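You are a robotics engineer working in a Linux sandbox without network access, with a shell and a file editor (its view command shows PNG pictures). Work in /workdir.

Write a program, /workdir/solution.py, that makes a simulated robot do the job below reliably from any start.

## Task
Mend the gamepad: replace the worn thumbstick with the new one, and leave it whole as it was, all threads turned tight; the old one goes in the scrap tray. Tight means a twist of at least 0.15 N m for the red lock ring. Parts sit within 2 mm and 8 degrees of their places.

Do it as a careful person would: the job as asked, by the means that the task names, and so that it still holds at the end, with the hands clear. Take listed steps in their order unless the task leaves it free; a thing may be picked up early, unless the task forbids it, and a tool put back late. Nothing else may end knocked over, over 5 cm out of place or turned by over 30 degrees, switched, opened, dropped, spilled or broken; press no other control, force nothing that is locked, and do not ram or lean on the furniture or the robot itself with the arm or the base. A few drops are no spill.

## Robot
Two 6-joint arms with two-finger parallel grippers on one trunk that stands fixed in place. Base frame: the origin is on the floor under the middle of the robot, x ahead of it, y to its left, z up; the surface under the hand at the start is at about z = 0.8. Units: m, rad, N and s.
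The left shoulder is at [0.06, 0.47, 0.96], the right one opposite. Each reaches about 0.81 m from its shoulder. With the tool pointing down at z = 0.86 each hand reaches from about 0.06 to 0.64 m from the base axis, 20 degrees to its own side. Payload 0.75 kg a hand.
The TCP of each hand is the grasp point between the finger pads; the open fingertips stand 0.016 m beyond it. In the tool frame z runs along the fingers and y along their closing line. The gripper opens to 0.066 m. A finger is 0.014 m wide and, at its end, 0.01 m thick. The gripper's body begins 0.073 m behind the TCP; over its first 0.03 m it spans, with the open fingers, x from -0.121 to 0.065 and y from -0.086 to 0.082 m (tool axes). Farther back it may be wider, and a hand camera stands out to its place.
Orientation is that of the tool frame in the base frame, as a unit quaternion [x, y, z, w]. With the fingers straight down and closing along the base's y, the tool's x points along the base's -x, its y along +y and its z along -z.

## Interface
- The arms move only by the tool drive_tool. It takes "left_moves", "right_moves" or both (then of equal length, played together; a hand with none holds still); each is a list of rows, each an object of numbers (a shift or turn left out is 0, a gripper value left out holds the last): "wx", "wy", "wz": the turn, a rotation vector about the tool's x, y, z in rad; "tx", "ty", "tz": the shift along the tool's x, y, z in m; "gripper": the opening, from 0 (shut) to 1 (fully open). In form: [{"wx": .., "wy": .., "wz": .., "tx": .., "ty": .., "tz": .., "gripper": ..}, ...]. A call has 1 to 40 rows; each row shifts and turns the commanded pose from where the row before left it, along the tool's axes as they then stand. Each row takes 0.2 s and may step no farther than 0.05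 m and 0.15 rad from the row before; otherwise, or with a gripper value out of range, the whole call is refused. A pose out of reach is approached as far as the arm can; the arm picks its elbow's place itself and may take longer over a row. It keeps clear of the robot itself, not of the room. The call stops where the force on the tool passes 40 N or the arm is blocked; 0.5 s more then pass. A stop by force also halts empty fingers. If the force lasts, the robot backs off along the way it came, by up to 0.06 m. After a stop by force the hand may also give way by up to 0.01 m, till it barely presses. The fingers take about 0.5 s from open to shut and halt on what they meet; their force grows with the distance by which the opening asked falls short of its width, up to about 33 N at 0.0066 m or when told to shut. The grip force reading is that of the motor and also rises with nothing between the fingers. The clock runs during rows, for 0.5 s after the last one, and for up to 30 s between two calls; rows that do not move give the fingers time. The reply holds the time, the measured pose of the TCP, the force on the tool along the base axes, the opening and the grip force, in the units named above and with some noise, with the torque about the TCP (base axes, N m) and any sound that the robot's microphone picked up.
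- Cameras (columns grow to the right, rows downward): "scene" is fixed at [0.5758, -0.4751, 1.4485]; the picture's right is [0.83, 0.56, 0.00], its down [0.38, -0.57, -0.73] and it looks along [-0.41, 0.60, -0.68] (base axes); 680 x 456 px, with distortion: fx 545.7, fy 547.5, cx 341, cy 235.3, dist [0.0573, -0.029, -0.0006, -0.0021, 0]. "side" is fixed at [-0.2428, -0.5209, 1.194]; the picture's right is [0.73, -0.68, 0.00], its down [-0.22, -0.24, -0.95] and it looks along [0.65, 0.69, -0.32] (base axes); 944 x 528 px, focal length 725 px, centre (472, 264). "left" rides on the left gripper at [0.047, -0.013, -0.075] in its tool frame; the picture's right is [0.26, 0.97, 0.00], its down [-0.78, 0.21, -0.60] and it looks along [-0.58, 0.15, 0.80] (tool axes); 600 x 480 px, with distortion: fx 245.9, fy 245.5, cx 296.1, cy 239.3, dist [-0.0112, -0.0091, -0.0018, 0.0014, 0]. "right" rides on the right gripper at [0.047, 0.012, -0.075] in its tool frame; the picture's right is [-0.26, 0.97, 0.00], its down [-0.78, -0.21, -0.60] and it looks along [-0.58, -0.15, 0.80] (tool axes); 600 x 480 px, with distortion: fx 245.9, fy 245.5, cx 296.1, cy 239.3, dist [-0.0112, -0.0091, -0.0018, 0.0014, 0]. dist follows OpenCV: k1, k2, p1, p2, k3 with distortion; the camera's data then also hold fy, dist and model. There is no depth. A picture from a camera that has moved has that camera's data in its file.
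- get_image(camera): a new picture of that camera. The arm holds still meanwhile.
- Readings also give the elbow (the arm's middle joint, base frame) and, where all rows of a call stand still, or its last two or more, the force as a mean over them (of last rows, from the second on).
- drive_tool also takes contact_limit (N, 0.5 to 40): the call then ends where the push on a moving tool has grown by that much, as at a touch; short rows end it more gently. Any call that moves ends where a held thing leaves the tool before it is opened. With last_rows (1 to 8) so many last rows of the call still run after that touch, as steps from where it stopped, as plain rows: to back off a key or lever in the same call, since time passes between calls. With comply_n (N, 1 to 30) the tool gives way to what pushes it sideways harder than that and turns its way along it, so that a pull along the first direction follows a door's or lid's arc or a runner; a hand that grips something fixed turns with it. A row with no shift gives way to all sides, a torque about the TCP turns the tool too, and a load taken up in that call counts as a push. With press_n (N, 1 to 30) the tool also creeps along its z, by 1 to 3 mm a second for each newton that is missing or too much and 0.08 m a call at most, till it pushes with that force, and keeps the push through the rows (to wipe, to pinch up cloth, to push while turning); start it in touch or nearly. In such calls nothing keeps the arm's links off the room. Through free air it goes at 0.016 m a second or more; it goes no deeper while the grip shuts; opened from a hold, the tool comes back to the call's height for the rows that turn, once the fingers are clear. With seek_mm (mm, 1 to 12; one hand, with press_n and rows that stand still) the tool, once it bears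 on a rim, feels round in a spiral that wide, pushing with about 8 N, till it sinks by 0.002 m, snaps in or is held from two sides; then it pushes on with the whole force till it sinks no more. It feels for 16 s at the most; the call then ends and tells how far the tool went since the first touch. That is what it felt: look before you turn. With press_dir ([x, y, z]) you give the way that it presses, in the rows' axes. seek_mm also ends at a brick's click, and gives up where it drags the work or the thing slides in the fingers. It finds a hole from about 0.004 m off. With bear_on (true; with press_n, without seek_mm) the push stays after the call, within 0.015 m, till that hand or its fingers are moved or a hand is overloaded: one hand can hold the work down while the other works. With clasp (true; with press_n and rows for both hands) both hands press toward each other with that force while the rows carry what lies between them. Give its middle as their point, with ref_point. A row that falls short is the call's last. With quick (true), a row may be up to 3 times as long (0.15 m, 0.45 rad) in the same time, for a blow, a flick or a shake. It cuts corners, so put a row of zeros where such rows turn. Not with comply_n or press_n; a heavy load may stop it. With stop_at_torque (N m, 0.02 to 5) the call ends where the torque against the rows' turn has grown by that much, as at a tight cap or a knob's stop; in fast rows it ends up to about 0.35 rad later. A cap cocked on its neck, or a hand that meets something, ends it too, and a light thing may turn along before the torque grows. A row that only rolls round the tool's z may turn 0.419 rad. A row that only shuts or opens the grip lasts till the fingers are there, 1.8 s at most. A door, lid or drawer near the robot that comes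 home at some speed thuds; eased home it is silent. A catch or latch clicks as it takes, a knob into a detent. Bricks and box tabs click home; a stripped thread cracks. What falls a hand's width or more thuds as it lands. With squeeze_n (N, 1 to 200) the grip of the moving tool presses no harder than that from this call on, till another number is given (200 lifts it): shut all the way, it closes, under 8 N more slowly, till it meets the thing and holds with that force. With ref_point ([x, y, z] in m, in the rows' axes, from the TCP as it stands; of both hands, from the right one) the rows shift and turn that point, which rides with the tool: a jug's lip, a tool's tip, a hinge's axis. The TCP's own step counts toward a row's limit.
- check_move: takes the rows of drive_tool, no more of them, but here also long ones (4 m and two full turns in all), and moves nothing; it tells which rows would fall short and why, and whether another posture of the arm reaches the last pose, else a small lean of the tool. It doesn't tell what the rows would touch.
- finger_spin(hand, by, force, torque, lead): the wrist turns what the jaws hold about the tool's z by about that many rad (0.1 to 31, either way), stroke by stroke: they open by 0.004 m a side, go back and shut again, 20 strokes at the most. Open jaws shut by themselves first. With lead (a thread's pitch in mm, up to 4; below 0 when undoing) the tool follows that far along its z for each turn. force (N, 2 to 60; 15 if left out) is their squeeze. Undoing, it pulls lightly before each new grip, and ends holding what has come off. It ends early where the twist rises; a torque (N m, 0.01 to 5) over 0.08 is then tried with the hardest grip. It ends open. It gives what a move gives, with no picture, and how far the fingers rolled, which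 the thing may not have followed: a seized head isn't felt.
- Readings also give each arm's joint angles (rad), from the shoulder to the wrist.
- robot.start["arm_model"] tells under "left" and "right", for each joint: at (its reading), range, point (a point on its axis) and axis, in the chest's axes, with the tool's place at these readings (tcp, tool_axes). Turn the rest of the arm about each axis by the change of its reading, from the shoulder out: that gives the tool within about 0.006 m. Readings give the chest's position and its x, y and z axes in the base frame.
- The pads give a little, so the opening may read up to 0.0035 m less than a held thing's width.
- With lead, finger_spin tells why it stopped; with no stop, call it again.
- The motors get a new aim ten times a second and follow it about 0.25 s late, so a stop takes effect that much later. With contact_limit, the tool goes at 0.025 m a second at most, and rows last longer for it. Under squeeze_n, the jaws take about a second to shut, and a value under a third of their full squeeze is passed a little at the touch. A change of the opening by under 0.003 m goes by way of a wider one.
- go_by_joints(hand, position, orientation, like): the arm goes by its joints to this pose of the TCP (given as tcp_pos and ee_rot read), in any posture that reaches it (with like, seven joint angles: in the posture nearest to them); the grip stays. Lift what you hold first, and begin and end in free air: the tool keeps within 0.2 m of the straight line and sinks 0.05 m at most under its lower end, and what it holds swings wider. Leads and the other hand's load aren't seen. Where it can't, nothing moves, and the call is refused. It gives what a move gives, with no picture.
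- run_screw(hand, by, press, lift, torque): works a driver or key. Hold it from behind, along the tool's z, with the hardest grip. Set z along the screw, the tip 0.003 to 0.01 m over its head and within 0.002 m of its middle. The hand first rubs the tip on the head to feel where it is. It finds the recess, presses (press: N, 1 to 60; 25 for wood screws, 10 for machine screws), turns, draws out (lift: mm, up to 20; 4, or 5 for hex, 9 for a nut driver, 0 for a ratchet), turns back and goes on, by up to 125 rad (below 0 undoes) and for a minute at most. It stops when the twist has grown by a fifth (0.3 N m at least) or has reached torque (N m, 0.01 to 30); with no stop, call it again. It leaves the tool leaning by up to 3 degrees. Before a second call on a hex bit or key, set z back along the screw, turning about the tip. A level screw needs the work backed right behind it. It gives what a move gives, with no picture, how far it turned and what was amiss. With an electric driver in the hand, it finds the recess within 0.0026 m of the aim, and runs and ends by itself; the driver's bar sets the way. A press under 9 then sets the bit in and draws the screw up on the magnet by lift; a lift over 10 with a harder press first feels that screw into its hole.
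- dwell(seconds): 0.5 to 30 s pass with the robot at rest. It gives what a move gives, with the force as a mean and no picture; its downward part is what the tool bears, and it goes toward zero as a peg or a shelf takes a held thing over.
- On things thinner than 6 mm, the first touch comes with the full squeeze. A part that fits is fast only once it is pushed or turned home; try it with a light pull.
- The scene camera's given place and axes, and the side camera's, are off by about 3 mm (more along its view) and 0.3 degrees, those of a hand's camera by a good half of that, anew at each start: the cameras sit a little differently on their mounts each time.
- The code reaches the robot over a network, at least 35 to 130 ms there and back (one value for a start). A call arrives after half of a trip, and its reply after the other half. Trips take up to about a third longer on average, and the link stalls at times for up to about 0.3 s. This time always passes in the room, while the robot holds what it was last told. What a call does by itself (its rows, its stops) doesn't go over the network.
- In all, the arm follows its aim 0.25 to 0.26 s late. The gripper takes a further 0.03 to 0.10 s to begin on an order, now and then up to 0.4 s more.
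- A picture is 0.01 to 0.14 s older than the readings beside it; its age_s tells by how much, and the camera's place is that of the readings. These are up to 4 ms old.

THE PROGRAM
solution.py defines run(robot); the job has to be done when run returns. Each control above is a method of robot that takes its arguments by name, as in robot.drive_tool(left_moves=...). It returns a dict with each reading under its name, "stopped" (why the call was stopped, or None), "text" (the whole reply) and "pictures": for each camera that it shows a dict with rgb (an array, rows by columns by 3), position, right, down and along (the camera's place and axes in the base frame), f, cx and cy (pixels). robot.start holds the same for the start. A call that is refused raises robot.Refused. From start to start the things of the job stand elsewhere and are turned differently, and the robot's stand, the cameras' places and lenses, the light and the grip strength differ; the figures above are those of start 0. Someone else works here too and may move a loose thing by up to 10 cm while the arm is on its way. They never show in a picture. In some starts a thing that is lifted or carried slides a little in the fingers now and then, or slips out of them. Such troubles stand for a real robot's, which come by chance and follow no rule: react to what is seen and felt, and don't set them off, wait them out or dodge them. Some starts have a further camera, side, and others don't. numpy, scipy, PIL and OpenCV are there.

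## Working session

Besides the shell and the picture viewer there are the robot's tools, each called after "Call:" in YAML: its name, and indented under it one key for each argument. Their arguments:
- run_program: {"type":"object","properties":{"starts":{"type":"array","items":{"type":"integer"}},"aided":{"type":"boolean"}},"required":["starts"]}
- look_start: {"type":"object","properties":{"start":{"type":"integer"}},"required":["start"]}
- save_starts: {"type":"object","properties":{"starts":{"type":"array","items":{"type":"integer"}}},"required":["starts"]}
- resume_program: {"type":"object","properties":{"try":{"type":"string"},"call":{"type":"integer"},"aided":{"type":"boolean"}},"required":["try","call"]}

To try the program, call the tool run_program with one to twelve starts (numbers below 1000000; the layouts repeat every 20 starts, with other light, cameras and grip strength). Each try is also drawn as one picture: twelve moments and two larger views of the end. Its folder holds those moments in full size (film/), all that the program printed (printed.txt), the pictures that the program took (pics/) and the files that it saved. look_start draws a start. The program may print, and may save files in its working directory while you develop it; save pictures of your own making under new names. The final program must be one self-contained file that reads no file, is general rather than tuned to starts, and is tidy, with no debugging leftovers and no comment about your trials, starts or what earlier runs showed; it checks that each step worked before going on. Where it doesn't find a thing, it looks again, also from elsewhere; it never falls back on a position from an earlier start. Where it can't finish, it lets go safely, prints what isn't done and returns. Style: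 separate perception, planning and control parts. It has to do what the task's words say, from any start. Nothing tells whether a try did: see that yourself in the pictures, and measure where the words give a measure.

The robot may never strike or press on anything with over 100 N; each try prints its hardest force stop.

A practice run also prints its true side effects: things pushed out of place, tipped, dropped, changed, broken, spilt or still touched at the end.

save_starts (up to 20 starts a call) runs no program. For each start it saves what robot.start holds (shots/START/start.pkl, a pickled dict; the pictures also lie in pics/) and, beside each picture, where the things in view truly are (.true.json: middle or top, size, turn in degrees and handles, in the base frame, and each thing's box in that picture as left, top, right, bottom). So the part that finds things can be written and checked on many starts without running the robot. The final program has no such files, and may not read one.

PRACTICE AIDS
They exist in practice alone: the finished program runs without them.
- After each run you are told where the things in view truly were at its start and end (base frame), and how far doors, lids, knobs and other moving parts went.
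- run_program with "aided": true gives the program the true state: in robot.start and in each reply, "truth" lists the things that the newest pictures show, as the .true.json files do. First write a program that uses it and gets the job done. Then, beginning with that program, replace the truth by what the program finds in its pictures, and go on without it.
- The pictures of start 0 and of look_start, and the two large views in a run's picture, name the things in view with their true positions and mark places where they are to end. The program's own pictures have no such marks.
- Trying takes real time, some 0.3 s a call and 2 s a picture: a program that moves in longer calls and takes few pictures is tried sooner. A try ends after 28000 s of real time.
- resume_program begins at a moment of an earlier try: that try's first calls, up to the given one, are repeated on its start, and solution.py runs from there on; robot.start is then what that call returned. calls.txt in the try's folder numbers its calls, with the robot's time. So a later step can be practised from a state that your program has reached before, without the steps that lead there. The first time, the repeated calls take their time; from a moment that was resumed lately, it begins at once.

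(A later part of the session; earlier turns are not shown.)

```bash
cd /workdir; cat src/d_planning.py
```

```text
# ======================================================================================
# Planning
# ======================================================================================

JOINTS = [0, 1, 3, 4, 5, 6]       # the readings of the joints that move
FULL_OPENING = 66.3
DOWN = turn(Y, np.pi)             # the tool with its fingers straight down
FINGERTIP = np.array([3.5, 0.0, 16.0])
SPARE = 13.0                      # how much wider than a thing the fingers are opened
LEAST_BEND, FIRM_BEND = 0.25, 0.5  # of the elbow: for any move, and for close work
LINK_MASSES = np.array([0, 0.5, 1.0, 0.3, 0.5, 0.6, 0.3])   # rough shares, at the joints and the tool


def skin(boxes, spacing):
    """Points all over the faces of boxes given as (x0, x1, y0, y1, z0, z1)."""
    points = []
    for limits in np.reshape(boxes, (-1, 3, 2)):
        grid = lattice(*[np.linspace(low, high, int((high - low) / spacing) + 2) for low, high in limits])
        points.append(grid[((grid == limits[:, 0]) | (grid == limits[:, 1])).any(-1)])
    return np.vstack(points)


PALM = skin([(-36, 36, -76, 76, -102, -72), (-112, -30, -25, 25, -138, -85),
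             (30, 65, -28, 28, -95, -68), (-35, 35, -35, 35, -215, -100)], 18)
FINGER = np.vstack([skin([(-2, 9, 0, 4, 11, 16), (-5, 11, 0, 7, 3, 11), (-8, 13, 0, 11, -6, 3)], 5),
                    skin([(-12, 16, 0, 16, -16, -6), (-18, 19, 0, 22, -28, -16), (-27, 33, 0, 25, -72, -28)], 12)])


def hand_points(opening):
    finger = FINGER + (0, opening / 2, 0)
    return np.vstack([PALM, finger, finger * (1, -1, 1)])


class Linkage:
    """An arm's ideal chain, as the motors read it, and a calibration of where it truly is."""

    # Likely sizes of the errors: the base's pose, the joints' zeros, their sag, the tool's place.
    ERRORS = np.r_[8, 8, 4, 0.002, 0.002, 0.01, [0.03] * 3, [0.06] * 3, 1e-6, 2e-5, 3e-5, 1e-4, 1e-4, 1e-6, 2, 2, 2]

    def __init__(self, start, side):
        model = start["arm_model"][side]
        at, point = np.array(model["at"])[JOINTS], 1e3 * np.array(model["point"])[JOINTS]
        self.root = from_axes(start["chest position"], start["chest axes"]) @ frame(point[1])
        self.limits = np.array(model["range"])[JOINTS]
        self.sense = np.sign(model["axis"][0][2])
        self.upper = (point[2] - point[1]) @ (turn(Z, self.sense * at[0]) @ turn(Y, at[1]))[:3, :3]
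        self.fore, self.hand = norm(point[4] - point[2]), norm(1e3 * np.array(model["tcp"]) - point[4])
        self.base, self.errors = np.eye(4), np.zeros(len(self.ERRORS))

    def links(self, q):
        """The frames of the six joints and of the tool, in the robot's base frame."""
        steps = (turn(Z, self.sense * q[..., 0]), turn(Y, q[..., 1]), frame(self.upper) @ turn(Y, q[..., 2]),
                 frame(self.fore * UP) @ turn(Z, self.sense * q[..., 3]), turn(Y, q[..., 4]),
                 turn(Z, self.sense * q[..., 5]), frame(self.hand * UP))
        frames = [self.root]
        for step in steps:
            frames.append(frames[-1] @ step)
        return np.stack(frames[1:], -3)

    def axes(self, links):
        return np.stack([links[..., j, :3, Y] if j in (1, 2, 4) else self.sense * links[..., j, :3, Z] for j in range(6)], -2)

    def jacobian(self, q):
        links = self.links(q)
        axes = self.axes(links)
        return np.vstack([np.cross(axes, links[6, :3, 3] - links[:6, :3, 3]).T, axes.T])

    def read_pose(self, q):
        return self.links(q)[..., 6, :, :]

    def read_joints(self, pose, q):
        """Coarsely read joint angles, sharpened with the pose that was read beside them."""
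        own, weights = self.read_pose(q), np.repeat([1e-2, 1.0], 3)
        miss = np.r_[pose[:3, 3] - own[:3, 3], untwist(pose @ inv(own))[3:]] * weights
        slopes = self.jacobian(q) * weights[:, None]
        return q + np.linalg.solve(slopes.T @ slopes + np.eye(6), slopes.T @ miss)

    def slack(self, q):
        """How far the true joints lie from their readings: a fixed part and sag under the weight."""
        links = self.links(q)
        levers = links[..., None, :, :3, 3] - links[..., :6, None, :3, 3]
        moments = (levers * np.triu(np.tile(LINK_MASSES, (6, 1)))[..., None]).sum(-2)
        return self.errors[6:12] + self.errors[12:18] * (self.axes(links) * np.cross(UP, moments)).sum(-1)

    def true_links(self, q):
        links = twist(self.errors) @ self.base @ self.links(q + self.slack(q))
        links[..., 6, :, :] = links[..., 6, :, :] @ frame(self.errors[18:])
        return links

    def pose(self, q):
        """Where the tool truly is in the world."""
        return self.true_links(q)[..., 6, :, :]

    def solve(self, pose):
        """The readings at which the tool has a world pose, with the elbow up and the wrist unflipped."""
        local = inv(twist(self.errors) @ self.base @ self.root) @ pose @ frame(-self.errors[18:])
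        wrist = place(local, -self.hand * UP)
        upper, crook = norm(self.upper), np.arctan2(self.upper[0], self.upper[2])
        bend = np.arccos(np.clip(((wrist ** 2).sum(-1) - upper ** 2 - self.fore ** 2) / (2 * upper * self.fore), -1, 1))
        swing = np.arctan2(wrist[..., 1], wrist[..., 0])
        pitch = np.arctan2(norm(wrist[..., :2], axis=-1), wrist[..., 2]) - crook \
            - np.arctan2(self.fore * np.sin(bend), upper + self.fore * np.cos(bend))
        rest = turn(Y, -pitch - bend - crook) @ turn(Z, -swing) @ local
        q = np.stack([self.sense * swing, pitch, bend + crook, self.sense * np.arctan2(rest[..., 1, 2], rest[..., 0, 2]),
                      slant(rest), self.sense * np.arctan2(rest[..., 2, 1], -rest[..., 2, 0])], -1)
        return q - self.slack(q - self.slack(q - self.errors[6:12]))

    def strain(self, pose, least_bend=LEAST_BEND):
        """How awkward the arm's posture is at a pose; infinite where it is out of reach or the elbow too straight."""
        q = self.solve(pose)
        margin = np.minimum(q - self.limits[:, 0], self.limits[:, 1] - q).min(-1)
        bend = q[..., 2] + min(0, self.errors[8]) - np.arctan2(self.upper[0], self.upper[2])
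        cost = 8 * np.maximum(0, 0.75 - bend) ** 2 + np.maximum(0, 0.5 - q[..., 4]) + np.maximum(0, 0.4 - margin) \
            + 0.2 * np.maximum(0, abs(q[..., 3]) - 1.2)
        return np.where((margin > 0.12) & (bend > least_bend) & (q[..., 4] > 0.25), cost, np.inf)

    def surface(self, q, points):
        """World points on the hand, given in the tool frame, and along the underside of the forearm."""
        links = self.true_links(q)
        share = np.linspace(0, 1, 12)[:, None]
        forearm = links[..., 2, None, :3, 3] * (1 - share) + links[..., 4, None, :3, 3] * share - 40 * UP
        return np.concatenate([place(links[..., 6, :, :], points), forearm], -2)

    def calibrate(self, sightings):
        """Fits the errors to pairs of readings and tool poses seen against the gamepad."""
        q, seen = (np.array(column) for column in zip(*sightings))
        corners = box((-45, 45), (-75, 75), (15, 45))

        def misses(scaled):
            self.errors = scaled * self.ERRORS
            return np.r_[(place(self.pose(q) @ inv(seen), corners) - corners).ravel() / 0.8, scaled]

        self.errors = least_squares(misses, self.errors / self.ERRORS).x * self.ERRORS


def tool_poses(point, leans=(0, 12, 24, 36, 48, 60, 70)):
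    """Tool poses at a point, leaning every way and turned every way about the fingers."""
    lean, way, spin = np.array([(lean * DEG, way, spin) for lean in leans
                                for way in circle(12 if lean else 1) for spin in circle(12)]).T
    return frame(point) @ turn(Z, way) @ turn(Y, lean) @ turn(Z, spin - way) @ DOWN


def lean_of(pose):
    return np.pi - slant(pose)


Grips = namedtuple("Grips", "poses costs")     # tool poses in a thing's own frame


def upright_grips(spins, tip_height):
    """Grips from straight above, with the wrist on the thing's axis."""
    return Grips(frame((tip_height + FINGERTIP[2]) * UP) @ turn(Z, np.array(spins)) @ DOWN, np.zeros(len(spins)))


def stick_grips(by_cap):
    """Grips on two faces of a stick's body or on its cap, leaning about the closing line."""
    leans = np.array([15, 30, 45, 55, 75, 90, 105, 120]) * DEG
    lean, spin = lattice(np.r_[0, leans, -leans], circle(4)).reshape(-1, 2).T
    level, beyond = (np.full(len(lean), 36.0), 8.0) if by_cap else (17 + 3.7 * abs(np.sin(2 * lean)), 0.0)
    poses = frame(level[:, None] * UP) @ turn(Z, spin) @ turn(Y, lean) @ DOWN @ frame(beyond * UP - FINGERTIP)
    return Grips(poses, 0.5 * abs(lean))


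def tray_places(stick):
    """Poses of a stick on the middle of the tray's floor, and their costs."""
    stances = tool_poses((0, 0, 0), (0, 20, 40, 55)) @ DOWN @ frame(-stick.middle)
    lowest = place(stances, stick.points)[..., 2].min(-1)
    return frame((TRAY_FLOOR - lowest)[:, None] * UP) @ stances, 0.5 * slant(stances)


def holding_stances(points):
    """Poses of the shut hand, leaning well over, in which its fingertips rest on one of the points."""
    stances = tool_poses((0, 0, 0), (30, 40, 48, 55)) @ frame(-FINGERTIP)
    lowest = place(stances, hand_points(0))[..., 2].min(-1)
    stances = (frame(-0.5 * lowest[:, None] * UP) @ stances)[lowest > -8]
    return (frame(points)[:, None] @ stances).reshape(-1, 4, 4)


def crowding(pose, opening, helpers):
    """Costs for poses of a helper's shut hand that come near a hand at a pose, or on its way up from there."""
    points = place(np.array([pose, raised(pose, 25)]), hand_points(opening)).reshape(-1, 3)
    gaps = cKDTree(points).query(place(helpers, hand_points(0)), distance_upper_bound=35)[0].min(-1)
    return np.where(gaps > 12, np.maximum(0, 32 - gaps) / 6, np.inf)


class Room:
    """What stands on the table, as heights over a grid, and the distance to it from any point."""

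    STEP = 3.0
    LOW, HIGH = np.array([-270.0, -450.0, 0.0]), np.array([330.0, 420.0, 180.0])
    TALL, SHORT = 126.0, 42.0         # heights assumed for things whose shape is not known

    def __init__(self):
        self.axes = [np.arange(low, high, self.STEP) for low, high in zip(self.LOW, self.HIGH)]
        self.floor = lattice(*self.axes[:2], [0.0])[:, :, 0]
        self.unknown = np.full(self.floor.shape[:2], self.TALL)
        self.bare = np.zeros(self.unknown.shape, bool)
        self.furnish([])

    def cells(self, points):
        index = np.round((points - self.LOW) / self.STEP).astype(int)
        return tuple(np.clip(index[..., i], 0, len(axis) - 1) for i, axis in enumerate(self.axes))

    def heights(self, bodies):
        """The top of the bodies over each cell, found by looking down from far above."""
        tops, far = np.zeros(self.unknown.shape), 1e6
        for solids, pose in bodies:
            for solid in solids:
                rows, columns = self.cells(place(pose, solid.points))[:2]
                patch = np.s_[rows.min():rows.max() + 1, columns.min():columns.max() + 1]
                rays = (self.floor[patch].reshape(-1, 3) / far - UP) @ pose[:3, :3]
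                depth = solid.depth(place(inv(pose), far * UP), rays).reshape(tops[patch].shape)
                tops[patch] = np.maximum(tops[patch], far - depth)
        return tops

    def chart(self, bare, bodies, height):
        """Notes the bare table; whatever else is on it, besides the bodies, is given a height."""
        table = cv2.fillConvexPoly(np.zeros(bare.shape, np.uint8), cv2.convexHull(cv2.findNonZero(np.uint8(bare))), 1)
        known = ndimage.binary_dilation(self.heights(bodies) > 0, iterations=4)
        clutter = ndimage.binary_opening(ndimage.binary_erosion(table, iterations=5) & ~bare & ~known, np.ones((3, 3)))
        self.unknown = height * clutter
        self.bare = ndimage.binary_erosion(table, iterations=9) & ~clutter

    def furnish(self, bodies):
        self.tops = np.maximum(self.unknown, self.heights(bodies))
        self.field = self.STEP * ndimage.distance_transform_edt(self.axes[2] + self.STEP / 2 > self.tops[..., None])

    def distance(self, points):
        """The distance of points from the things on the table; the table itself is not counted."""
        return self.field[self.cells(points)] - self.STEP / 2 + np.maximum(0, points[..., 2] - self.HIGH[2])

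    def free_places(self, thing):
        """Poses in which a thing can rest on bare table, and costs that favour room near the gamepad."""
        space = self.STEP * ndimage.distance_transform_edt(self.bare & (self.tops == 0))
        stances = (turn(Z, circle(8))[:, None] @ thing.rests).reshape(-1, 4, 4)
        near = (space > 20) & (norm(self.floor[..., :2] - WELL, axis=-1) < 240)
        poses = (frame(self.floor[::5, ::5][near[::5, ::5]])[:, None] @ stances).reshape(-1, 4, 4)
        gaps = space[self.cells(place(poses, np.vstack([thing.points[::5], thing.points[::9] / 2])))[:2]].min(-1)
        costs = norm(poses[:, :2, 3] - WELL, axis=1) / 150 + np.maximum(0, 30 - gaps) / 15
        return poses[gaps > 10], costs[gaps > 10]
```

```bash
cd /workdir; cat src/e_control.py
```

```text
# ======================================================================================
# Control
# ======================================================================================

JOINT_STIFFNESS = 1e3 * np.array([43, 265, 227, 10.4, 37, 10.4])    # N mm / rad
LEADS = 1e-3 * np.array([[-2.5, -21, -6, -2, -6, -4], [3.5, 6, 11, 3, 2, 1]])   # of the aim over a joint moving either way
FINE_JOINTS = np.array([1, 1, 0.04, 0.3, 1, 0])      # their shares in small moves; the elbow is too jerky
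ROLL = np.eye(6)[5]
SQUEEZE = 30.0
BLADES = {side: finger_solids(side) for side in (1, -1)}
OTHER_HAND = shut_hand_solids()


def as_rows(poses):
    """Rows for drive_tool that lead through the poses, each short enough to be accepted."""
    rows = []
    for here, there in zip(poses, poses[1:]):
        step = untwist(inv(here) @ there)
        count = int(max(norm(step[:3]) / 48, norm(step[3:]) / 0.147)) + 1
        for k in range(count):
            part = untwist(inv(twist(step * k / count)) @ twist(step * (k + 1) / count))
            rows.append(dict(zip(("tx", "ty", "tz", "wx", "wy", "wz"), map(float, part * np.repeat([1e-3, 1], 3)))))
    return rows


def camera_pose(picture):
    return from_axes(picture["position"], [picture["right"], picture["down"], picture["along"]])


class Arm:
    """Moves one arm in the world frame, making up for its soft and sticky joints."""

    def __init__(self, rig, side):
        start = rig.robot.start
        self.rig, self.side, self.linkage = rig, side, Linkage(start, side)
        self.outward = 1 if side == "left" else -1          # the arm's own side, along y
        self.read(start)
        self.command, self.leads = self.q, LEADS.copy()
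        self.thing, self.held = None, np.eye(4)             # what the hand carries, and its pose in the hand
        self.gains = 1.0                                    # its camera's white balance
        self.mount = self.fit_mount(start["pictures"][side])

    # ---- readings and pictures

    def read(self, reply):
        pose = frame(1e3 * np.array(reply[self.side + "_tcp_pos"]), Rotation.from_quat(reply[self.side + "_ee_rot"]).as_matrix())
        self.q = self.linkage.read_joints(pose, np.array(reply[self.side + "_joint angles"])[JOINTS])
        self.opening = 1e3 * reply[self.side + "_opening"]
        self.torque = -pose[:3, Z] @ reply[self.side + "_torque"]     # of the wrist's motor, in N m

    @property
    def pose(self):
        return self.linkage.pose(self.q)

    @property
    def wrist(self):
        return self.linkage.sense * self.q[5]

    def wrist_at(self, pose):
        return self.linkage.sense * self.linkage.solve(pose)[..., 5]

    @property
    def slipped(self):
        """Whether the fingers have shut past the thing that they should hold."""
        return self.thing is not None and self.opening < self.thing.width - 6

    def fingers(self):
        return [(solids, frame((0, side * self.opening / 2, 0))) for side, solids in BLADES.items()]

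    def fit_mount(self, picture):
        """The camera's true place on the hand, found from the outlines of the fingers."""
        given = inv(self.linkage.read_pose(self.q)) @ camera_pose(picture)
        blades = [solid.shifted(pose[:3, 3]) for solids, pose in self.fingers() for solid in solids]
        found = fit([View(picture, given)], blades, np.eye(4), (2, 2, 2, 0.003, 0.003, 0.003), pivot=given, reach=12)
        return inv(found.pose) @ given

    def photograph(self):
        picture = self.rig.robot.get_image(camera=self.side)["pictures"][self.side]
        view = View(picture, self.pose @ self.mount, self.gains)
        other = self.rig.other(self)
        view.add_fingers([(solids, inv(self.mount) @ pose) for solids, pose in self.fingers()]
                         + [(OTHER_HAND, inv(view.pose) @ other.pose)] * (other.opening < 5))
        trace("view", view, self)
        return view

    # ---- motion

    def play(self, rows, **options):
        try:
            reply = self.rig.robot.drive_tool(**{self.side + "_moves": rows}, **options)
        except self.rig.robot.Refused as reason:
            raise Trouble(f"a move was refused: {reason}")
        self.rig.take_in(reply)
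        if reply["stopped"]:
            self.command = self.rolled(1e3 * self.torque / JOINT_STIFFNESS[5])
            trace("move", self, 0, reply["stopped"], self.q)
            raise Stopped(reply["stopped"])

    def follow(self, path, force=None, **options):
        """Leads the joints along a path, running ahead of them by what their friction takes.

        In free air the aim comes to rest at the end. With a force (N, upward) it keeps pushing.
        """
        path = np.array(path)
        if force:
            path += np.linspace(0, 1, len(path) + 1)[1:, None] ** 2 * force * self.linkage.jacobian(path[-1])[2] / JOINT_STIFFNESS
        middle, half = self.leads.mean(0), np.ptp(self.leads, axis=0) / 2
        commands, way = [self.command], np.zeros(6)
        for q, step in zip(path, np.diff(path, axis=0, prepend=[self.q])):
            way = np.clip(way + step / 2e-3, -1, 1)
            commands.append(q + middle + half * way)
        if force is None:
            commands += [commands[-1], path[-1] + middle]
        rows = as_rows(self.linkage.read_pose(np.array(commands)))
        for first in range(0, len(rows), 40):
            self.play(rows[first:first + 40], **options)
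            trace("move", self, force, "", path[-1])
        self.command = commands[-1]
        if force is None:
            self.leads += 0.4 * np.clip(path[-1] - self.q, -4e-3, 4e-3) * np.array([way < -0.6, way > 0.6])
            self.leads = np.clip(np.sort(self.leads, 0), LEADS - 0.015, LEADS + 0.015)

    def line(self, pose, force=None, pace=12.0):
        """Moves straight to a pose, by pace mm a row."""
        here = self.pose
        step = untwist(inv(here) @ pose)
        count = int(max(norm(step[:3]) / pace, norm(step[3:]) / 0.12)) + 1
        path = self.linkage.solve(np.array([here @ twist(step * (k + 1) / count) for k in range(count)]))
        self.follow(np.unwrap(np.vstack([self.q, path]), axis=0)[1:], force)

    @property
    def tip(self):
        """The point that is aimed with: the foot of what the hand carries, or else its fingertips."""
        return self.held[:3, 3] if self.thing else FINGERTIP

    def miss(self, pose):
        """The way from the tip to where a pose of the tool puts it."""
        return place(pose, self.tip) - place(self.pose, self.tip)

    def slopes(self):
        """How the tip moves with each joint."""
        links = self.linkage.true_links(self.q)
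        return np.cross(self.linkage.axes(links), place(links[6], self.tip) - links[:6, :3, 3])

    @property
    def arc(self):
        """The tip's way for each millimetre of rise by the shoulder alone. One joint's way is surer than a plumb line."""
        return self.slopes()[1] / self.slopes()[1, Z]

    def aside(self, pose):
        """The miss that is left once the shoulder has made up the height."""
        return self.miss(pose) - self.arc * self.miss(pose)[Z]

    def nudge(self, shift, spin=0.0, force=None):
        """Shifts the tip by a few millimetres, at the cost of a slight tilt, and turns the wrist."""
        slopes = self.slopes()
        shares, step = slopes * FINE_JOINTS[:, None], spin * self.linkage.sense * ROLL
        step = step + shares @ np.linalg.solve(slopes.T @ shares + 300 * np.eye(3), shift - step @ slopes)
        self.follow([self.q + step], force)

    def settle(self, pose, within=0.6, pace=12.0):
        """Moves straight to a pose in free air and corrects until the tool is there; height counts less."""
        for _ in range(7):
            miss, (*tilt, spin) = self.miss(pose), untwist(inv(self.pose) @ pose)[3:]
            if abs(miss[Z]) < within + 0.6:
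                miss = self.aside(pose)
            if norm(miss) > 4.5 or norm(tilt) > 0.035 or abs(spin) > 0.1:
                self.line(pose, pace=pace)
            elif norm(miss) > within or abs(spin) > within / 30:
                self.nudge(miss, spin)
            else:
                break

    def steer(self, pose, way=-1, by_shoulder=False):
        """Feels its way down (or up, with way 1) to a pose in short steps; tells whether it got there."""
        stalls, patience = 0, 6 + abs(self.miss(pose)[Z]) / 4
        while way * self.miss(pose)[Z] > 0.8 and stalls < 4 and patience > 0:
            miss = self.miss(pose)
            step = np.clip(miss, -2.5, 2.5)
            self.nudge(self.arc * step[Z] if by_shoulder else step, force=way * stalls)
            stalls = stalls + 1 if way * (miss[Z] - self.miss(pose)[Z]) < 0.6 else 0
            patience -= stalls > 0
        arrived = way * self.miss(pose)[Z] <= 0.8
        self.relax()
        return arrived

    def relax(self):
        """Takes the aim back to where the arm is, so that it neither pushes nor creeps."""
        self.follow([self.q], force=0)

    def press(self, pose, force):
        """Comes down on something at a pose and raises the push step by step; ends early at a sound."""
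        self.settle(raised(pose, 5), 0.8)
        heard = self.rig.heard
        self.steer(raised(pose, -1))
        for push in np.r_[np.arange(4, force, 4), force, force]:
            if self.rig.heard == heard:
                self.line(raised(pose, -self.miss(pose)[Z]), force=-push)

    def rolled(self, angle):
        """The joints with the wrist turned on; a positive angle is clockwise, seen from the wrist."""
        return self.q + angle * self.linkage.sense * ROLL

    def roll(self, angle, force=None, **options):
        self.follow(self.rolled(np.linspace(0, angle, int(abs(angle) / 0.14) + 2)[1:, None]), force, **options)

    def rolls_freely(self, angle, force):
        """Turns the wrist, but stops where the twist rises; tells whether it went all the way."""
        try:
            self.roll(angle, force, stop_at_torque=0.12)
        except Stopped as reason:
            if "torque" in str(reason):
                return False
            raise
        return True

    def wring(self, wanted):
        """Turns on in small steps until the torque is over the wanted one twice running; tells whether it came to that."""
        for aim in self.wrist + 0.018 * np.arange(1, 31):
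            before = self.torque
            self.follow([self.rolled(aim - self.wrist)], force=-2)
            trace("note", "twist", self.torque, (aim - self.wrist) * JOINT_STIFFNESS[5] / 1e3)
            if min(before, self.torque) > wanted:
                return True
        return False

    def set_opening(self, width):
        if width == 0 or abs(min(width, FULL_OPENING) - self.opening) > 1.5:
            self.play([{"gripper": float(np.clip(width / FULL_OPENING, 0, 1))}, {"tz": 0.0}], squeeze_n=SQUEEZE)
            trace("move", self, 0, "", self.q)

    def grip(self, thing):
        self.set_opening(0)
        if abs(self.opening - thing.width + 1) > 4:
            raise Trouble(f"the fingers shut to {self.opening:.0f} mm on the {thing.name}, not to {thing.width:.0f}")
        self.thing, self.held = thing, inv(self.pose) @ thing.pose

    def release(self, spare=SPARE):
        self.relax()
        if self.thing:
            self.thing.pose, self.thing = self.pose @ self.held, None
        self.set_opening(self.opening + spare)

    # ---- clearance and travel

    def gaps(self, q, opening, load=np.zeros((0, 3)), alone=False):
        """How near postures come to things on the table or, unless alone, to the other arm, and to the table itself.

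        The farther a point of the hand is from the fingertips, the more room it is allowed.
        """
        hand, other = hand_points(opening), self.rig.other(self)
        points = self.linkage.surface(q, np.vstack([load, hand]))
        allowance = np.full(points.shape[-2], 10.0)
        allowance[:len(load) + len(hand)] = np.r_[np.zeros(len(load)), np.clip((FINGERTIP[2] - hand[:, 2]) / 6, 0, 10)]
        apart = self.rig.room.distance(points)
        if not alone:
            taken = cKDTree(other.linkage.surface(other.q, hand_points(other.opening)))
            apart = np.minimum(apart, taken.query(points, distance_upper_bound=45)[0] - 4)
        return (apart - allowance).min(-1), (points[..., 2] - allowance).min(-1)

    def clearance(self, q):
        """The room left on a way with the load; the table counts as if low things stood all over it."""
        load = place(self.held, self.thing.points) if self.thing else np.zeros((0, 3))
        gap, height = self.gaps(q, self.opening, load)
        return min(gap.min(), height.min() - 30)

    def effort(self, poses, least_bend=LEAST_BEND):
        """Costs of poses for their lean and the arm's posture; infinite where they can't be reached from above."""
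        costs, upright = np.full(poses.shape[:-2], np.inf), lean_of(poses) < 80 * DEG
        poses = poses[upright]
        strain = np.maximum(self.linkage.strain(poses, least_bend), self.linkage.strain(raised(poses, 45)))
        costs[upright] = strain + 0.6 * lean_of(poses) ** 2
        return costs

    def detour(self, poses, start):
        """Costs of poses for how far the joints have to turn from another."""
        return 0.05 * abs(self.linkage.solve(poses) - self.linkage.solve(start)).max(-1)

    def tightness(self, poses, opening, least, alone):
        """Costs of poses for a lack of room; infinite where there is less than the least."""
        gap, height = self.gaps(self.linkage.solve(poses), opening, alone=alone)
        return np.where((gap > least) & (height > 0), np.maximum(0, least + 10 - gap) / 8, np.inf)

    def rating(self, poses, opening, least, least_bend=LEAST_BEND, ceiling=np.inf):
        """Costs of poses for an arm that works alone; those over a ceiling are not worked out in full."""
        costs = self.effort(poses, least_bend)
        open_ = np.flatnonzero(costs < ceiling)
        for first in range(0, len(open_), 200):
            costs[open_[first:first + 200]] += self.tightness(poses[open_[first:first + 200]], opening, least, alone=True)
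        return costs

    def cheapest(self, poses, costs, start, opening, least, least_bend=LEAST_BEND, alone=False):
        """The cost and the number of the best pose that is within reach and clear."""
        costs = costs + self.effort(poses, least_bend)
        order, best = np.argsort(costs), (np.inf, None)
        for chunk in np.array_split(order, len(order) // 60 + 1):
            if costs[chunk[0]] >= best[0]:
                break
            totals = costs[chunk] + self.detour(poses[chunk], start) + self.tightness(poses[chunk], opening, least, alone)
            best = min(best, (totals.min(), chunk[totals.argmin()]), key=lambda item: item[0])
        return best

    def choose(self, poses, costs, opening, least=0.0):
        number = self.cheapest(poses, costs, self.pose, opening, least)[1]
        if number is None:
            raise Awkward(f"the {self.side} arm has no clear way to the place")
        return number

    def above(self, pose, least=30):
        """The lowest pose straight over a given one from which the arm can travel."""
        for height in np.arange(least, least + 61, 6.0):
            if self.clearance(self.linkage.solve(raised(pose, height))) > 14:
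                break
        return raised(pose, height)

    def rise(self):
        self.line(self.above(self.pose, 0))

    def travel(self, pose):
        """Goes to a pose through free air by the joints, in an arc as high as it needs to be."""
        goal, routes = self.linkage.solve(pose), []
        count = int(max(abs(goal - self.q).max() / 0.125, norm(pose[:3, 3] - self.pose[:3, 3]) / (20 if self.thing else 35))) + 2
        share = np.linspace(0, 1, count + 1)[1:, None]
        wanted = min(20, self.clearance(self.q), self.clearance(goal)) - 3
        for arc in (0, 0.03, 0.06, 0.1, 0.2, 0.35, 0.5):
            even = share if arc == 0 else (1 - np.cos(np.pi * share)) / 2
            path = self.q + even * (goal - self.q) - arc * np.sin(np.pi * share) * np.eye(6)[1]
            routes.append((self.clearance(path), path))
            if routes[-1][0] >= wanted:
                break
        self.follow(max(routes, key=lambda route: route[0])[1])

    @property
    def resting(self):
        return self.linkage.base @ frame(self.linkage.root[:3, 3] * (1, 0.85, 1) + (180, 0, 90)) @ DOWN

    def park(self):
        if norm(self.miss(self.resting)) > 60:
            self.travel(self.resting)


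class Rig:
    """Both arms, the room they work in, and what the microphone has picked up."""

    def __init__(self, robot):
        self.robot, self.room, self.heard = robot, Room(), ""
        self.left, self.right = self.arms = Arm(self, "left"), Arm(self, "right")

    def other(self, arm):
        return self.right if arm is self.left else self.left

    def holder(self, thing):
        return next((arm for arm in self.arms if arm.thing is thing), None)

    def take_in(self, reply):
        for arm in self.arms:
            arm.read(reply)
        self.heard += str(reply.get("heard") or "")

    @property
    def latched(self):
        """Whether the last sound of a catch was that of it snapping home."""
        return self.heard.rfind("snap") > self.heard.rfind("pop")
```

```bash
cd /workdir; cat src/f_bench.py
```

```text
# ======================================================================================
# Keeping track of the table
# ======================================================================================

TABLE_HEIGHT = 800.0
# From where each hand surveys the table: a point, the camera's bearing and elevation, the distance.
STATIONS = {
    "left": [((0, 80, 0), 90, 70, 230), ((0, 40, 0), 180, 70, 270), ((30, 40, 0), 0, 75, 270), ((10, -30, 0), -90, 70, 190)],
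    "right": [((0, -40, 0), -120, 60, 190), ((0, -150, 0), 180, 70, 270), ((0, -170, 0), -90, 75, 240), ((0, -130, 0), 0, 75, 270)]}


class Bench:
    """What is known of the things on the table, and the looking that keeps it true."""

    def __init__(self, rig):
        self.rig = rig
        self.cover, self.ring, self.worn, self.new = make_parts()
        self.pad, self.tray, self.block, self.card = make_furniture(self.cover)
        self.fixture = fixture_solids(), np.eye(4)
        self.mounted, self.loose = [self.worn, self.ring, self.cover], [self.card, self.tray, self.block, self.new]

    def bodies(self, without=None):
        known = [self.pad] + [thing for thing in self.loose if not thing.lost]
        return [self.fixture] + [thing.body for thing in known if thing is not without]

    def furnish(self, without=None):
        """Brings the room up to date. The gamepad goes in a little low, since fingers work right over it."""
        bodies = [thing.body for thing in self.loose if not (thing.lost or thing is without or self.rig.holder(thing))]
        self.rig.room.furnish([self.fixture, (self.pad.solids, raised(self.pad.pose, -4)), *bodies])

    def mount(self, part):
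        """From now on a part counts as a piece of the gamepad."""
        self.loose.remove(part)
        self.mounted.append(part)
        self.assemble()

    def unmount(self, part):
        if part in self.mounted:
            self.mounted.remove(part)
            self.loose.append(part)
            part.pose, part.lost = self.pad.pose @ part.seat, False
            self.assemble()

    def assemble(self):
        self.pad.solids = shell_solids() + inner_solids() + [solid for part in self.mounted for solid in part.seated_solids()]

    def offset(self, part):
        """A part's distance from the axis of its seat, its height over the seat and its tilt."""
        local = inv(self.pad.pose @ part.seat) @ part.pose
        shift = place(local, part.middle) - part.middle
        return norm(shift[:2]), shift[2], slant(local)

    def is_at_seat(self, part):
        aside, height, tilt = self.offset(part)
        return aside < 5 and height < 10 and tilt < 15 * DEG

    def rests_at_seat(self, part):
        return part.seat is not None and not part.lost and not self.rig.holder(part) and self.is_at_seat(part)

    # ---- the first look round

    def first_pictures(self):
        """The pictures of the start and, if those won't do, new ones with the arms out of the way."""
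        pictures = self.rig.robot.start["pictures"]
        names = [name for name in ("scene", "side", "left", "right") if name in pictures]
        yield from (pictures[name] for name in names)
        for arm in self.rig.arms:
            arm.park()
        yield from (self.rig.robot.get_image(camera=name)["pictures"][name] for name in names)

    def locate_pad(self):
        """Finds the gamepad and lays the world frame under it; returns the view that showed it."""
        pad = self.pad
        for picture in self.first_pictures():
            view = View(picture, camera_pose(picture))
            pose = next(search([view], pad, np.array([400, 60, TABLE_HEIGHT]), pad.cue.stances, pad.cue.span))[1]
            found = fit([view], pad.solids, pose, (10, 10, 3, 0.01, 0.01, 0.2))
            if found.quality > 0.5:
                base = inv(frame(found.pose[:3, 3]) @ turn(Z, heading(found.pose)))
                for arm in self.rig.arms:
                    arm.linkage.base = base
                view.pose, pad.lost = base @ view.pose, False
                return view
        raise Trouble("the gamepad was not found")

    def calibrate(self, arm):
        """Looks at the gamepad from the arm's stations to learn where the arm truly is; returns the views."""
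        pad, shots, sightings = self.pad, [], []
        for station in STATIONS[arm.side]:
            view, pose = self.look(arm, *station), np.eye(4)
            if len(sightings) < 2:
                pose = next(search([view], pad, np.zeros(3), turn(Z, np.array([-0.12, 0, 0.12])), (48, 48, 0)))[1]
            found = settle_fit([view], pad.solids, pose, (15, 15, 15, 0.1, 0.1, 0.1), reach=10)
            shots.append((view, arm.q))
            if found.quality > CLEAR_FIT:
                sightings.append((arm.q, inv(found.pose) @ arm.pose))
                arm.linkage.calibrate(sightings)
                trace("note", arm.side, "pad", found.quality, untwist(found.pose) * np.repeat([1, 1e3], 3))
        if len(sightings) < 2:
            raise Trouble(f"the {arm.side} hand did not see the gamepad")
        for view, q in shots:
            view.pose = arm.linkage.pose(q) @ arm.mount
            view.balance()
        arm.gains = np.median([view.gains * np.ones(3) for view, q in shots], 0)
        return [view for view, q in shots]

    def discover_all(self, views):
        """Looks for each loose thing in the views; one that another hid gets a second chance."""
        for thing in 2 * self.loose:
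            if thing.lost:
                self.discover(views, thing, np.zeros(3), 330)
        return not any(thing.lost for thing in self.loose)

    def look_round(self):
        first = self.locate_pad()
        first.balance()
        views = [first] + self.calibrate(self.rig.right) + self.calibrate(self.rig.left)
        self.assemble()
        if not self.discover_all(views):
            views += self.tour()
            self.discover_all(views)
        for thing in (self.tray, self.new):
            if thing.lost:
                raise Trouble(f"the {thing.name} was not found")
        room = self.rig.room
        room.chart(bare_table(views, room.floor), self.bodies(), room.TALL if self.card.lost else room.SHORT)
        self.furnish()

    # ---- keeping track

    def approach(self, arm, point, bearing, elevation, distance):
        """Brings a hand's camera to where it sees a point from about the given direction."""
        self.rig.other(arm).park()
        if not arm.thing:
            arm.set_opening(FULL_OPENING)
        extra = np.repeat([0, 30, 60, 100], len(tool_poses(point)))
        poses = np.tile(tool_poses(point), (4, 1, 1)) @ frame(-(distance + extra)[:, None] * UP)
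        toward = place(poses, arm.mount[:3, 3]) - point
        wish = place(turn(Z, bearing * DEG) @ turn(Y, -elevation * DEG), (1, 0, 0))
        off = np.arccos(np.clip(toward @ wish / norm(toward, axis=1), -1, 1))
        arm.travel(poses[arm.choose(poses, 2 * off + extra / 60, arm.opening, 10)])

    def look(self, arm, *station):
        self.approach(arm, *station)
        return arm.photograph()

    def tour(self):
        """Views of the whole table from other places than the first ones."""
        return [self.look(arm, point, bearing + 45, elevation, distance - 40)
                for arm in self.rig.arms for point, bearing, elevation, distance in STATIONS[arm.side]]

    def nearest(self, point):
        """The arm whose shoulder is nearest to a point."""
        return min(self.rig.arms, key=lambda arm: norm(place(arm.linkage.base, arm.linkage.root[:3, 3]) - point))

    def discover(self, views, thing, centre, reach, guesses=()):
        pose = find(views, thing, centre, reach, self.bodies(thing), guesses)
        if pose is not None:
            reversed_ = thing is self.cover and pose[:3, X] @ thing.pose[:3, X] < 0
            thing.pose, thing.lost = pose @ turn(Z, np.pi * reversed_), False
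        return pose is not None

    def seek(self, thing):
        """Looks for a lost thing about its last place, then all over the table."""
        centre = thing.pose[:3, 3] * (1, 1, 0)
        over_seat = thing.seat is not None and self.offset(thing)[0] < 15
        guesses = [thing.pose] + ([raised(self.pad.pose @ thing.seat, 2)] if over_seat else [])
        views = [self.look(self.nearest(centre), centre, bearing, 65, 140) for bearing in (90, 180, -90)]
        if not (self.discover(views, thing, centre, 140, guesses) or self.discover(views + self.tour(), thing, np.zeros(3), 330)):
            raise Trouble(f"the {thing.name} was not found")
        self.furnish()

    def sight(self, arm, *things):
        """Takes a picture and finds in it anew what the hand holds and the given things."""
        if arm.slipped:
            raise Trouble(f"the {arm.thing.name} has slipped out of the fingers")
        view = arm.photograph()
        if arm.thing:
            arm.thing.pose = arm.pose @ arm.held
            pose = refit(view, arm.thing, (3, 1, 3, 0.03, 0.12, 0.06), arm.pose @ frame(FINGERTIP), self.bodies(arm.thing))
            if pose is not None:
                arm.thing.pose, arm.held = pose, inv(arm.pose) @ pose
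        for thing in things:
            spread = (3, 3, 2, 0.02, 0.02, 0.06) if thing in (self.pad, self.tray) else (3, 3, 2, 0.04, 0.04, 0.15)
            pose = refit(view, thing, spread, frame(place(thing.pose, thing.middle)), self.bodies(thing))
            if pose is None:
                thing.lost = True
                raise Trouble(f"the {thing.name} is not seen where it was")
            riders = [part for part in self.loose if thing is self.pad and self.rests_at_seat(part)]
            for part in riders:
                part.pose = pose @ inv(thing.pose) @ part.pose
            thing.pose = pose
        return view

    def tray_is_filled(self):
        """Looks into the scrap tray, if need be from a second side."""
        centre = self.tray.pose[:3, 3]
        arm = self.nearest(centre)
        for bearing in (180, 90):
            self.approach(arm, centre, bearing, 80, 130)
            area = dull_area(self.sight(arm, self.tray), self.tray)
            trace("note", "tray area", area)
            if area > 120:
                return True
        return False
```

```bash
cd /workdir; cat src/g_skills.py
```

```text
# ======================================================================================
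# Skills: what the hands can do, guided by their cameras
# ======================================================================================

# How a thing is brought down: the heights over its place at which it enters something narrow, how
# closely it is lined up there, the height it is steered to, and the one under which it has arrived.
Descent = namedtuple("Descent", "gates within aim arrived")
ONTO_TABLE = Descent((7.0,), 2.0, -7.0, 7.0)
HOVER = 2.7
DITHER = np.vstack([np.zeros((2, 3)), place(turn(Z, 2 * circle(5)), (0.9, 0, 0))])
CAP_GRIPS, BODY_GRIPS = stick_grips(True), stick_grips(False)
COVER_GRIPS, RING_GRIPS = upright_grips([np.pi / 2, -np.pi / 2], 4.5), upright_grips(circle(12), 3.0)
STROKE = 96 * DEG         # as far as the fingers can go round the ring without meeting the trackball's retainer
RING_SPARE = 8.0
THREAD_TURNS = 2.1
TIGHT = 0.25              # N m, with a margin over what is asked


class Skills:
    def __init__(self, bench):
        self.bench, self.rig, self.pad, self.ring = bench, bench.rig, bench.pad, bench.ring
        self.wound, self.resisting = THREAD_TURNS, False      # the ring's turns on its thread, and whether it ran up

    @property
    def worker(self):
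        """The arm that does what needs an upright hand over the thumbstick's well."""
        return self.bench.nearest(place(self.pad.pose, (*WELL, 0)))

    def grips(self, thing):
        for_stick = CAP_GRIPS if self.bench.rests_at_seat(thing) else BODY_GRIPS
        return {self.bench.cover: COVER_GRIPS, self.ring: RING_GRIPS}.get(thing, for_stick)

    # ---- picking up

    def plan(self, thing, places, costs, surcharges, least_bend=LEAST_BEND):
        """The arm and the number of the grip that best suit both where a thing is and the places it may go to.

        surcharges holds for each arm a further cost of its grips.
        """
        grips, opening, offers = self.grips(thing), thing.width + SPARE, []
        self.bench.furnish(thing)
        for arm, surcharge in surcharges.items():
            takes = thing.pose @ grips.poses
            own = grips.costs + surcharge + arm.rating(takes, opening, -2)
            for number in np.argsort(own)[:min(10, np.isfinite(own).sum())]:
                puts = raised(places, 3) @ grips.poses[number]
                cost, best = arm.cheapest(puts, costs + own[number], takes[number], opening, -2, least_bend, alone=True)
                offers.append((cost + arm.detour(takes[number], arm.pose), arm, number, best))
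        self.bench.furnish()
        cost, arm, number, best = min(offers, key=lambda offer: offer[0], default=(np.inf, None, None, None))
        if np.isinf(cost):
            raise Awkward(f"no hand can take the {thing.name} to its place")
        trace("note", "plan", thing.name, arm.side, cost, takes[number], places[best] @ grips.poses[number])
        return arm, number

    def take_hold(self, arm, thing, pose, spare=SPARE):
        """Brings the open fingers down to a pose about a thing, looking twice on the way, and shuts them."""
        watched, grip = self.pad if self.bench.rests_at_seat(thing) else thing, inv(thing.pose) @ pose
        arm.set_opening(FULL_OPENING if watched is thing else thing.width + spare)
        arm.travel(arm.above(pose, 35))
        self.bench.sight(arm, watched)
        arm.settle(raised(thing.pose @ grip, 22), 1.5)
        self.bench.sight(arm, watched)
        pose = thing.pose @ grip
        arm.set_opening(thing.width + spare)
        arm.settle(raised(pose, 12), 1.0)
        if not arm.steer(pose) and arm.miss(pose)[Z] < -2:
            raise Trouble(f"something is in the way of the fingers at the {thing.name}")
        self.close_on(arm, thing, pose)

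    @staticmethod
    def close_on(arm, thing, pose):
        """Shuts the fingers at a pose; the thing gives way along their closing line."""
        arm.settle(pose, 0.8, 2)
        arm.grip(thing)
        arm.held[Y, 3] -= place(arm.held, thing.middle)[Y]
        trace("truth", thing.name)

    def fetch(self, thing, places, costs, least_bend=LEAST_BEND):
        """The arm that holds a thing, after picking it up if need be."""
        arm = self.rig.holder(thing)
        if arm is None:
            arm, number = self.plan(thing, places, costs, dict.fromkeys(self.rig.arms, 0.0), least_bend)
            self.rig.other(arm).park()
            self.take_hold(arm, thing, thing.pose @ self.grips(thing).poses[number])
            self.bench.furnish()
            arm.line(raised(arm.pose, 20), pace=3)
            arm.rise()
        return arm

    def draw_out(self, arm, clear):
        """Lifts the held part off its seat, and on until it is so high; tells whether it left the gamepad behind."""
        part, start, pad_at_rest = arm.thing, arm.pose, self.pad.pose

        def measure():
            self.bench.sight(arm, self.pad)
            trace("note", "drawn", self.bench.offset(part)[1], "pad lifted", (self.pad.pose - pad_at_rest)[Z, 3])
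            return self.bench.offset(part)[1], (self.pad.pose - pad_at_rest)[Z, 3] > 2.5

        def over_seat(level):
            return frame(place(self.pad.pose @ part.seat, level * UP), part.pose[:3, :3]) @ inv(arm.held)

        part.pose = arm.pose @ arm.held
        loosened = raised(start, np.clip(7.5 - self.bench.offset(part)[1], 2, 7))
        for pull in (1, 10):
            arm.line(loosened, force=pull, pace=2)
            height, pad_lifted = measure()
            if height > 5.5 or pad_lifted:
                break
        for _ in range(4):
            if 5 < height < clear - 2 and not pad_lifted:
                arm.settle(over_seat(height), 0.6, 2)
                arm.steer(over_seat(clear), way=1)
                height, pad_lifted = measure()
        if height < clear - 2 or pad_lifted:
            arm.line(start, force=0, pace=2)
            self.pad.pose = pad_at_rest
            return False
        self.bench.furnish()
        return True

    def help_for(self, puller, part, stances):
        """For each grip on a part, the costs of the stances in which the other hand could hold the gamepad down."""
        helper, takes, poses = self.rig.other(puller), part.pose @ self.grips(part).poses, self.pad.pose @ stances
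        costs = helper.effort(poses) / 2
        within = np.isfinite(costs)
        table = np.full((len(takes), len(poses)), np.inf)
        if within.any():
            costs[within] += helper.tightness(poses[within], 0, -4, alone=True)
            for row, take in zip(table, takes):
                if np.isfinite(puller.effort(take)):
                    row[within] = costs[within] + crowding(take, part.width + SPARE, poses[within])
        return table

    def hold_down(self, arm, stance):
        """Leans on the gamepad's shell with the shut fingers."""
        trace("note", "hold", arm.side, stance)
        arm.set_opening(FULL_OPENING)
        arm.travel(arm.above(self.pad.pose @ stance))
        self.bench.sight(arm, self.pad)
        arm.set_opening(0)
        arm.press(self.pad.pose @ stance, 12)

    def pull_off(self, part, hold_points, places, costs, clear):
        """One hand holds the gamepad down while the other pulls a part out of it."""
        self.bench.furnish()
        stances = holding_stances(hold_points)
        helps = {arm: self.help_for(arm, part, stances) for arm in self.rig.arms}
        puller, number = self.plan(part, places, costs, {arm: table.min(1) for arm, table in helps.items()})
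        helper = self.rig.other(puller)
        puller.park()
        self.hold_down(helper, stances[helps[puller][number].argmin()])
        try:
            self.take_hold(puller, part, part.pose @ self.grips(part).poses[number])
            if not self.draw_out(puller, clear):
                puller.release()
                raise Trouble(f"the {part.name} did not come free")
        finally:
            helper.line(raised(backed(helper.pose, 12), 8), pace=4)
            helper.line(raised(backed(helper.pose, 50), 10))
            helper.park()
        puller.rise()

    # ---- putting down

    def line_up(self, arm, goal, gate, within, watched):
        """Hovers over a gate, looking and correcting until the held thing would pass it."""
        for _ in range(5):
            arm.settle(frame(HOVER * arm.arc) @ goal(gate), within, pace=6)
            self.bench.sight(arm, *watched)
            trace("note", "aside", arm.aside(goal(gate)), arm.miss(goal(gate))[Z])
            if norm(arm.aside(goal(gate))) < 1.2 * within:
                break
        trace("truth", arm.thing.name)

    def put(self, arm, base, places, costs, descent):
        """Brings the held thing down at the best of some places, given on a base or else on the table."""
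        watched, shift, height = [base] if base else [], np.zeros(3), np.inf

        def goal(level):
            return frame(shift + level * UP) @ (base.pose if base else np.eye(4)) @ places @ inv(arm.held)

        self.bench.sight(arm)
        self.bench.furnish()
        places = places[arm.choose(goal(descent.arrived), costs, arm.opening + SPARE, -2)]
        arm.travel(arm.above(goal(0), descent.gates[0] + 13))
        self.bench.sight(arm, *watched)
        for shift in DITHER:
            for gate, below in zip(descent.gates, [gate + HOVER for gate in descent.gates[1:]] + [descent.aim]):
                if gate < height + 3:
                    self.line_up(arm, goal, gate, descent.within, watched)
                    if not arm.steer(frame(-2 * arm.arc) @ goal(gate), by_shoulder=True):
                        break
                if not arm.steer(goal(below)):
                    break
            self.bench.sight(arm, *watched)
            height = -arm.miss(goal(0))[Z]
            trace("note", "put", arm.thing.name, "height", height, arm.miss(goal(0)))
            trace("truth", arm.thing.name)
            if height < descent.arrived:
                return
        raise Awkward(f"the {arm.thing.name} stuck {height:.0f} mm over its place")

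    @staticmethod
    def let_go(arm, lift=22):
        arm.release()
        arm.line(raised(arm.pose, lift), pace=6)

    def table_places(self, thing):
        """Free places on the table, with costs that tell how well the thing could get from there to its seat."""
        self.bench.furnish(thing)
        places, costs = self.rig.room.free_places(thing)
        opening = thing.width + SPARE
        seats, onward = raised(self.pad.pose @ thing.seat, 7) @ turn(Z, circle(4)), np.full(len(places), 12.0)
        for arm, grip in product(self.rig.arms, self.grips(thing).poses):
            at_seat = arm.rating(seats @ grip, opening, -2, FIRM_BEND).min()
            open_ = onward > at_seat + 0.2
            onward[open_] = np.minimum(onward[open_], at_seat + arm.rating(places[open_] @ grip, opening, 2, ceiling=onward[open_] - at_seat))
        toppling = (slant(places) < 0.1) * (len(thing.rests) > 1)
        return places, costs + onward / 2 + toppling

    def set_aside(self, thing):
        """Lays a thing on a free part of the table."""
        places, costs = self.table_places(thing)
        arm = self.fetch(thing, places, costs)
        self.put(arm, None, places, costs, ONTO_TABLE)
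        self.let_go(arm)
        self.bench.sight(arm, thing)
        self.bench.furnish()
        trace("truth", thing.name)
        arm.rise()

    def set_in(self, part, spins, descent):
        """Brings a part down on its seat, turned by one of spins(held), and lets go of it there."""
        try:
            arm = self.fetch(part, raised(self.pad.pose @ part.seat @ turn(Z, spins(np.eye(4))), descent.arrived - 3), 0.0, FIRM_BEND)
            self.put(arm, self.pad, part.seat @ turn(Z, spins(arm.held)), 0.0, descent)
        except Awkward:
            for arm in self.rig.arms:
                arm.rise()
            self.set_aside(part)
            raise
        self.let_go(arm, 28)
        self.inspect(arm, part)
        arm.rise()
        if not self.bench.rests_at_seat(part):
            raise Trouble(f"the {part.name} did not stay on its seat")

    def inspect(self, arm, part):
        self.bench.sight(arm, self.pad, part)
        trace("note", "offset", *self.bench.offset(part))
        trace("truth", part.name)

    def push_home(self, part, point, force):
        """Presses on a point of a part with the shut fingers; returns the part's height over its seat."""
        arm = self.worker
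        self.rig.other(arm).park()
        stances = turn(Z, heading(self.pad.pose) + np.array([1, -1]) * np.pi / 2) @ DOWN @ frame(-FINGERTIP)
        stance = stances[arm.choose(frame(place(part.pose, point) + 25 * UP) @ stances, 0.0, 0)]
        arm.set_opening(FULL_OPENING)
        arm.travel(arm.above(frame(place(part.pose, point)) @ stance, 20))
        self.inspect(arm, part)
        arm.set_opening(0)
        arm.press(frame(place(part.pose, point)) @ stance, force)
        part.pose = raised(part.pose, place(arm.pose, FINGERTIP)[Z] - place(part.pose, point)[Z])
        trace("note", "pressed", *self.bench.offset(part))
        arm.line(raised(arm.pose, 20))
        arm.set_opening(FULL_OPENING)
        self.inspect(arm, part)
        arm.rise()
        return self.bench.offset(part)[1]

    # ---- turning

    def turning_grip(self, part, spins, tip_height, angle):
        """Of some upright grips over a part's seat, the one from which the wrist has most room to turn by an angle."""
        poses = self.pad.pose @ part.seat @ upright_grips(spins, tip_height).poses
        return poses[abs(self.worker.wrist_at(poses) + angle / 2).argmin()]

    def quarter_turn(self, stick):
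        """Turns a stick that stands in the well by its cap, till its next side faces the way that this one should."""
        arm = self.worker
        angle = np.pi / 2 + wrapped(heading(inv(self.pad.pose) @ stick.pose), np.pi / 2)
        self.rig.other(arm).park()
        self.take_hold(arm, stick, self.turning_grip(stick, circle(4), self.bench.offset(stick)[1] + 30, angle))
        arm.roll(angle)
        self.let_go(arm, 25)
        self.inspect(arm, stick)
        arm.rise()

    def grip_ring(self, angle):
        """Takes hold of the seated ring where a stroke by an angle begins."""
        def start():
            return self.turning_grip(self.ring, np.array([np.pi, -np.pi]) / 2 + angle / 2, 3.5, angle)

        arm = self.worker
        if norm((start() - arm.pose)[:3, 3]) > 8:
            self.rig.other(arm).park()
            self.take_hold(arm, self.ring, start(), RING_SPARE)
        else:
            arm.roll(arm.wrist_at(start()) - arm.wrist)
            self.inspect(arm, self.ring)
            self.close_on(arm, self.ring, start())
        return arm

    def unscrew(self):
        """Undoes the ring until it must be free, then tries after each stroke whether it lifts off."""
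        self.wound, self.resisting = np.clip(self.wound, 0, THREAD_TURNS), False
        while self.wound > -1.5:
            arm = self.grip_ring(-STROKE)
            self.wound -= STROKE / TURN
            free = self.wound < -0.35
            arm.roll(-STROKE, force=2.0 * free)
            if free and self.draw_out(arm, 23):
                return arm.rise()
            arm.release(RING_SPARE)
        raise Trouble("the lock ring does not come off")

    def screw_on(self):
        """Turns the ring clockwise until it resists, then tries its twist with a fresh grip.

        Tells whether it is tight and home: a ring that resists before it has had its turns is cocked.
        """
        arm, tight = self.worker, False
        while not tight and self.wound < THREAD_TURNS + 2.2:
            start = self.grip_ring(STROKE).wrist
            if self.resisting:
                tight = self.resisting = arm.wring(TIGHT)
            else:
                self.resisting = not arm.rolls_freely(STROKE, -3.0)
            self.wound += (arm.wrist - start) / TURN
            trace("note", "wound", self.wound)
            trace("truth", self.ring.name)
            arm.release(RING_SPARE)
        arm.line(raised(arm.pose, 20), pace=6)
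        self.inspect(arm, self.ring)
        arm.rise()
        return tight and self.wound > THREAD_TURNS - 0.3 and self.bench.offset(self.ring)[1] < 1.5
```

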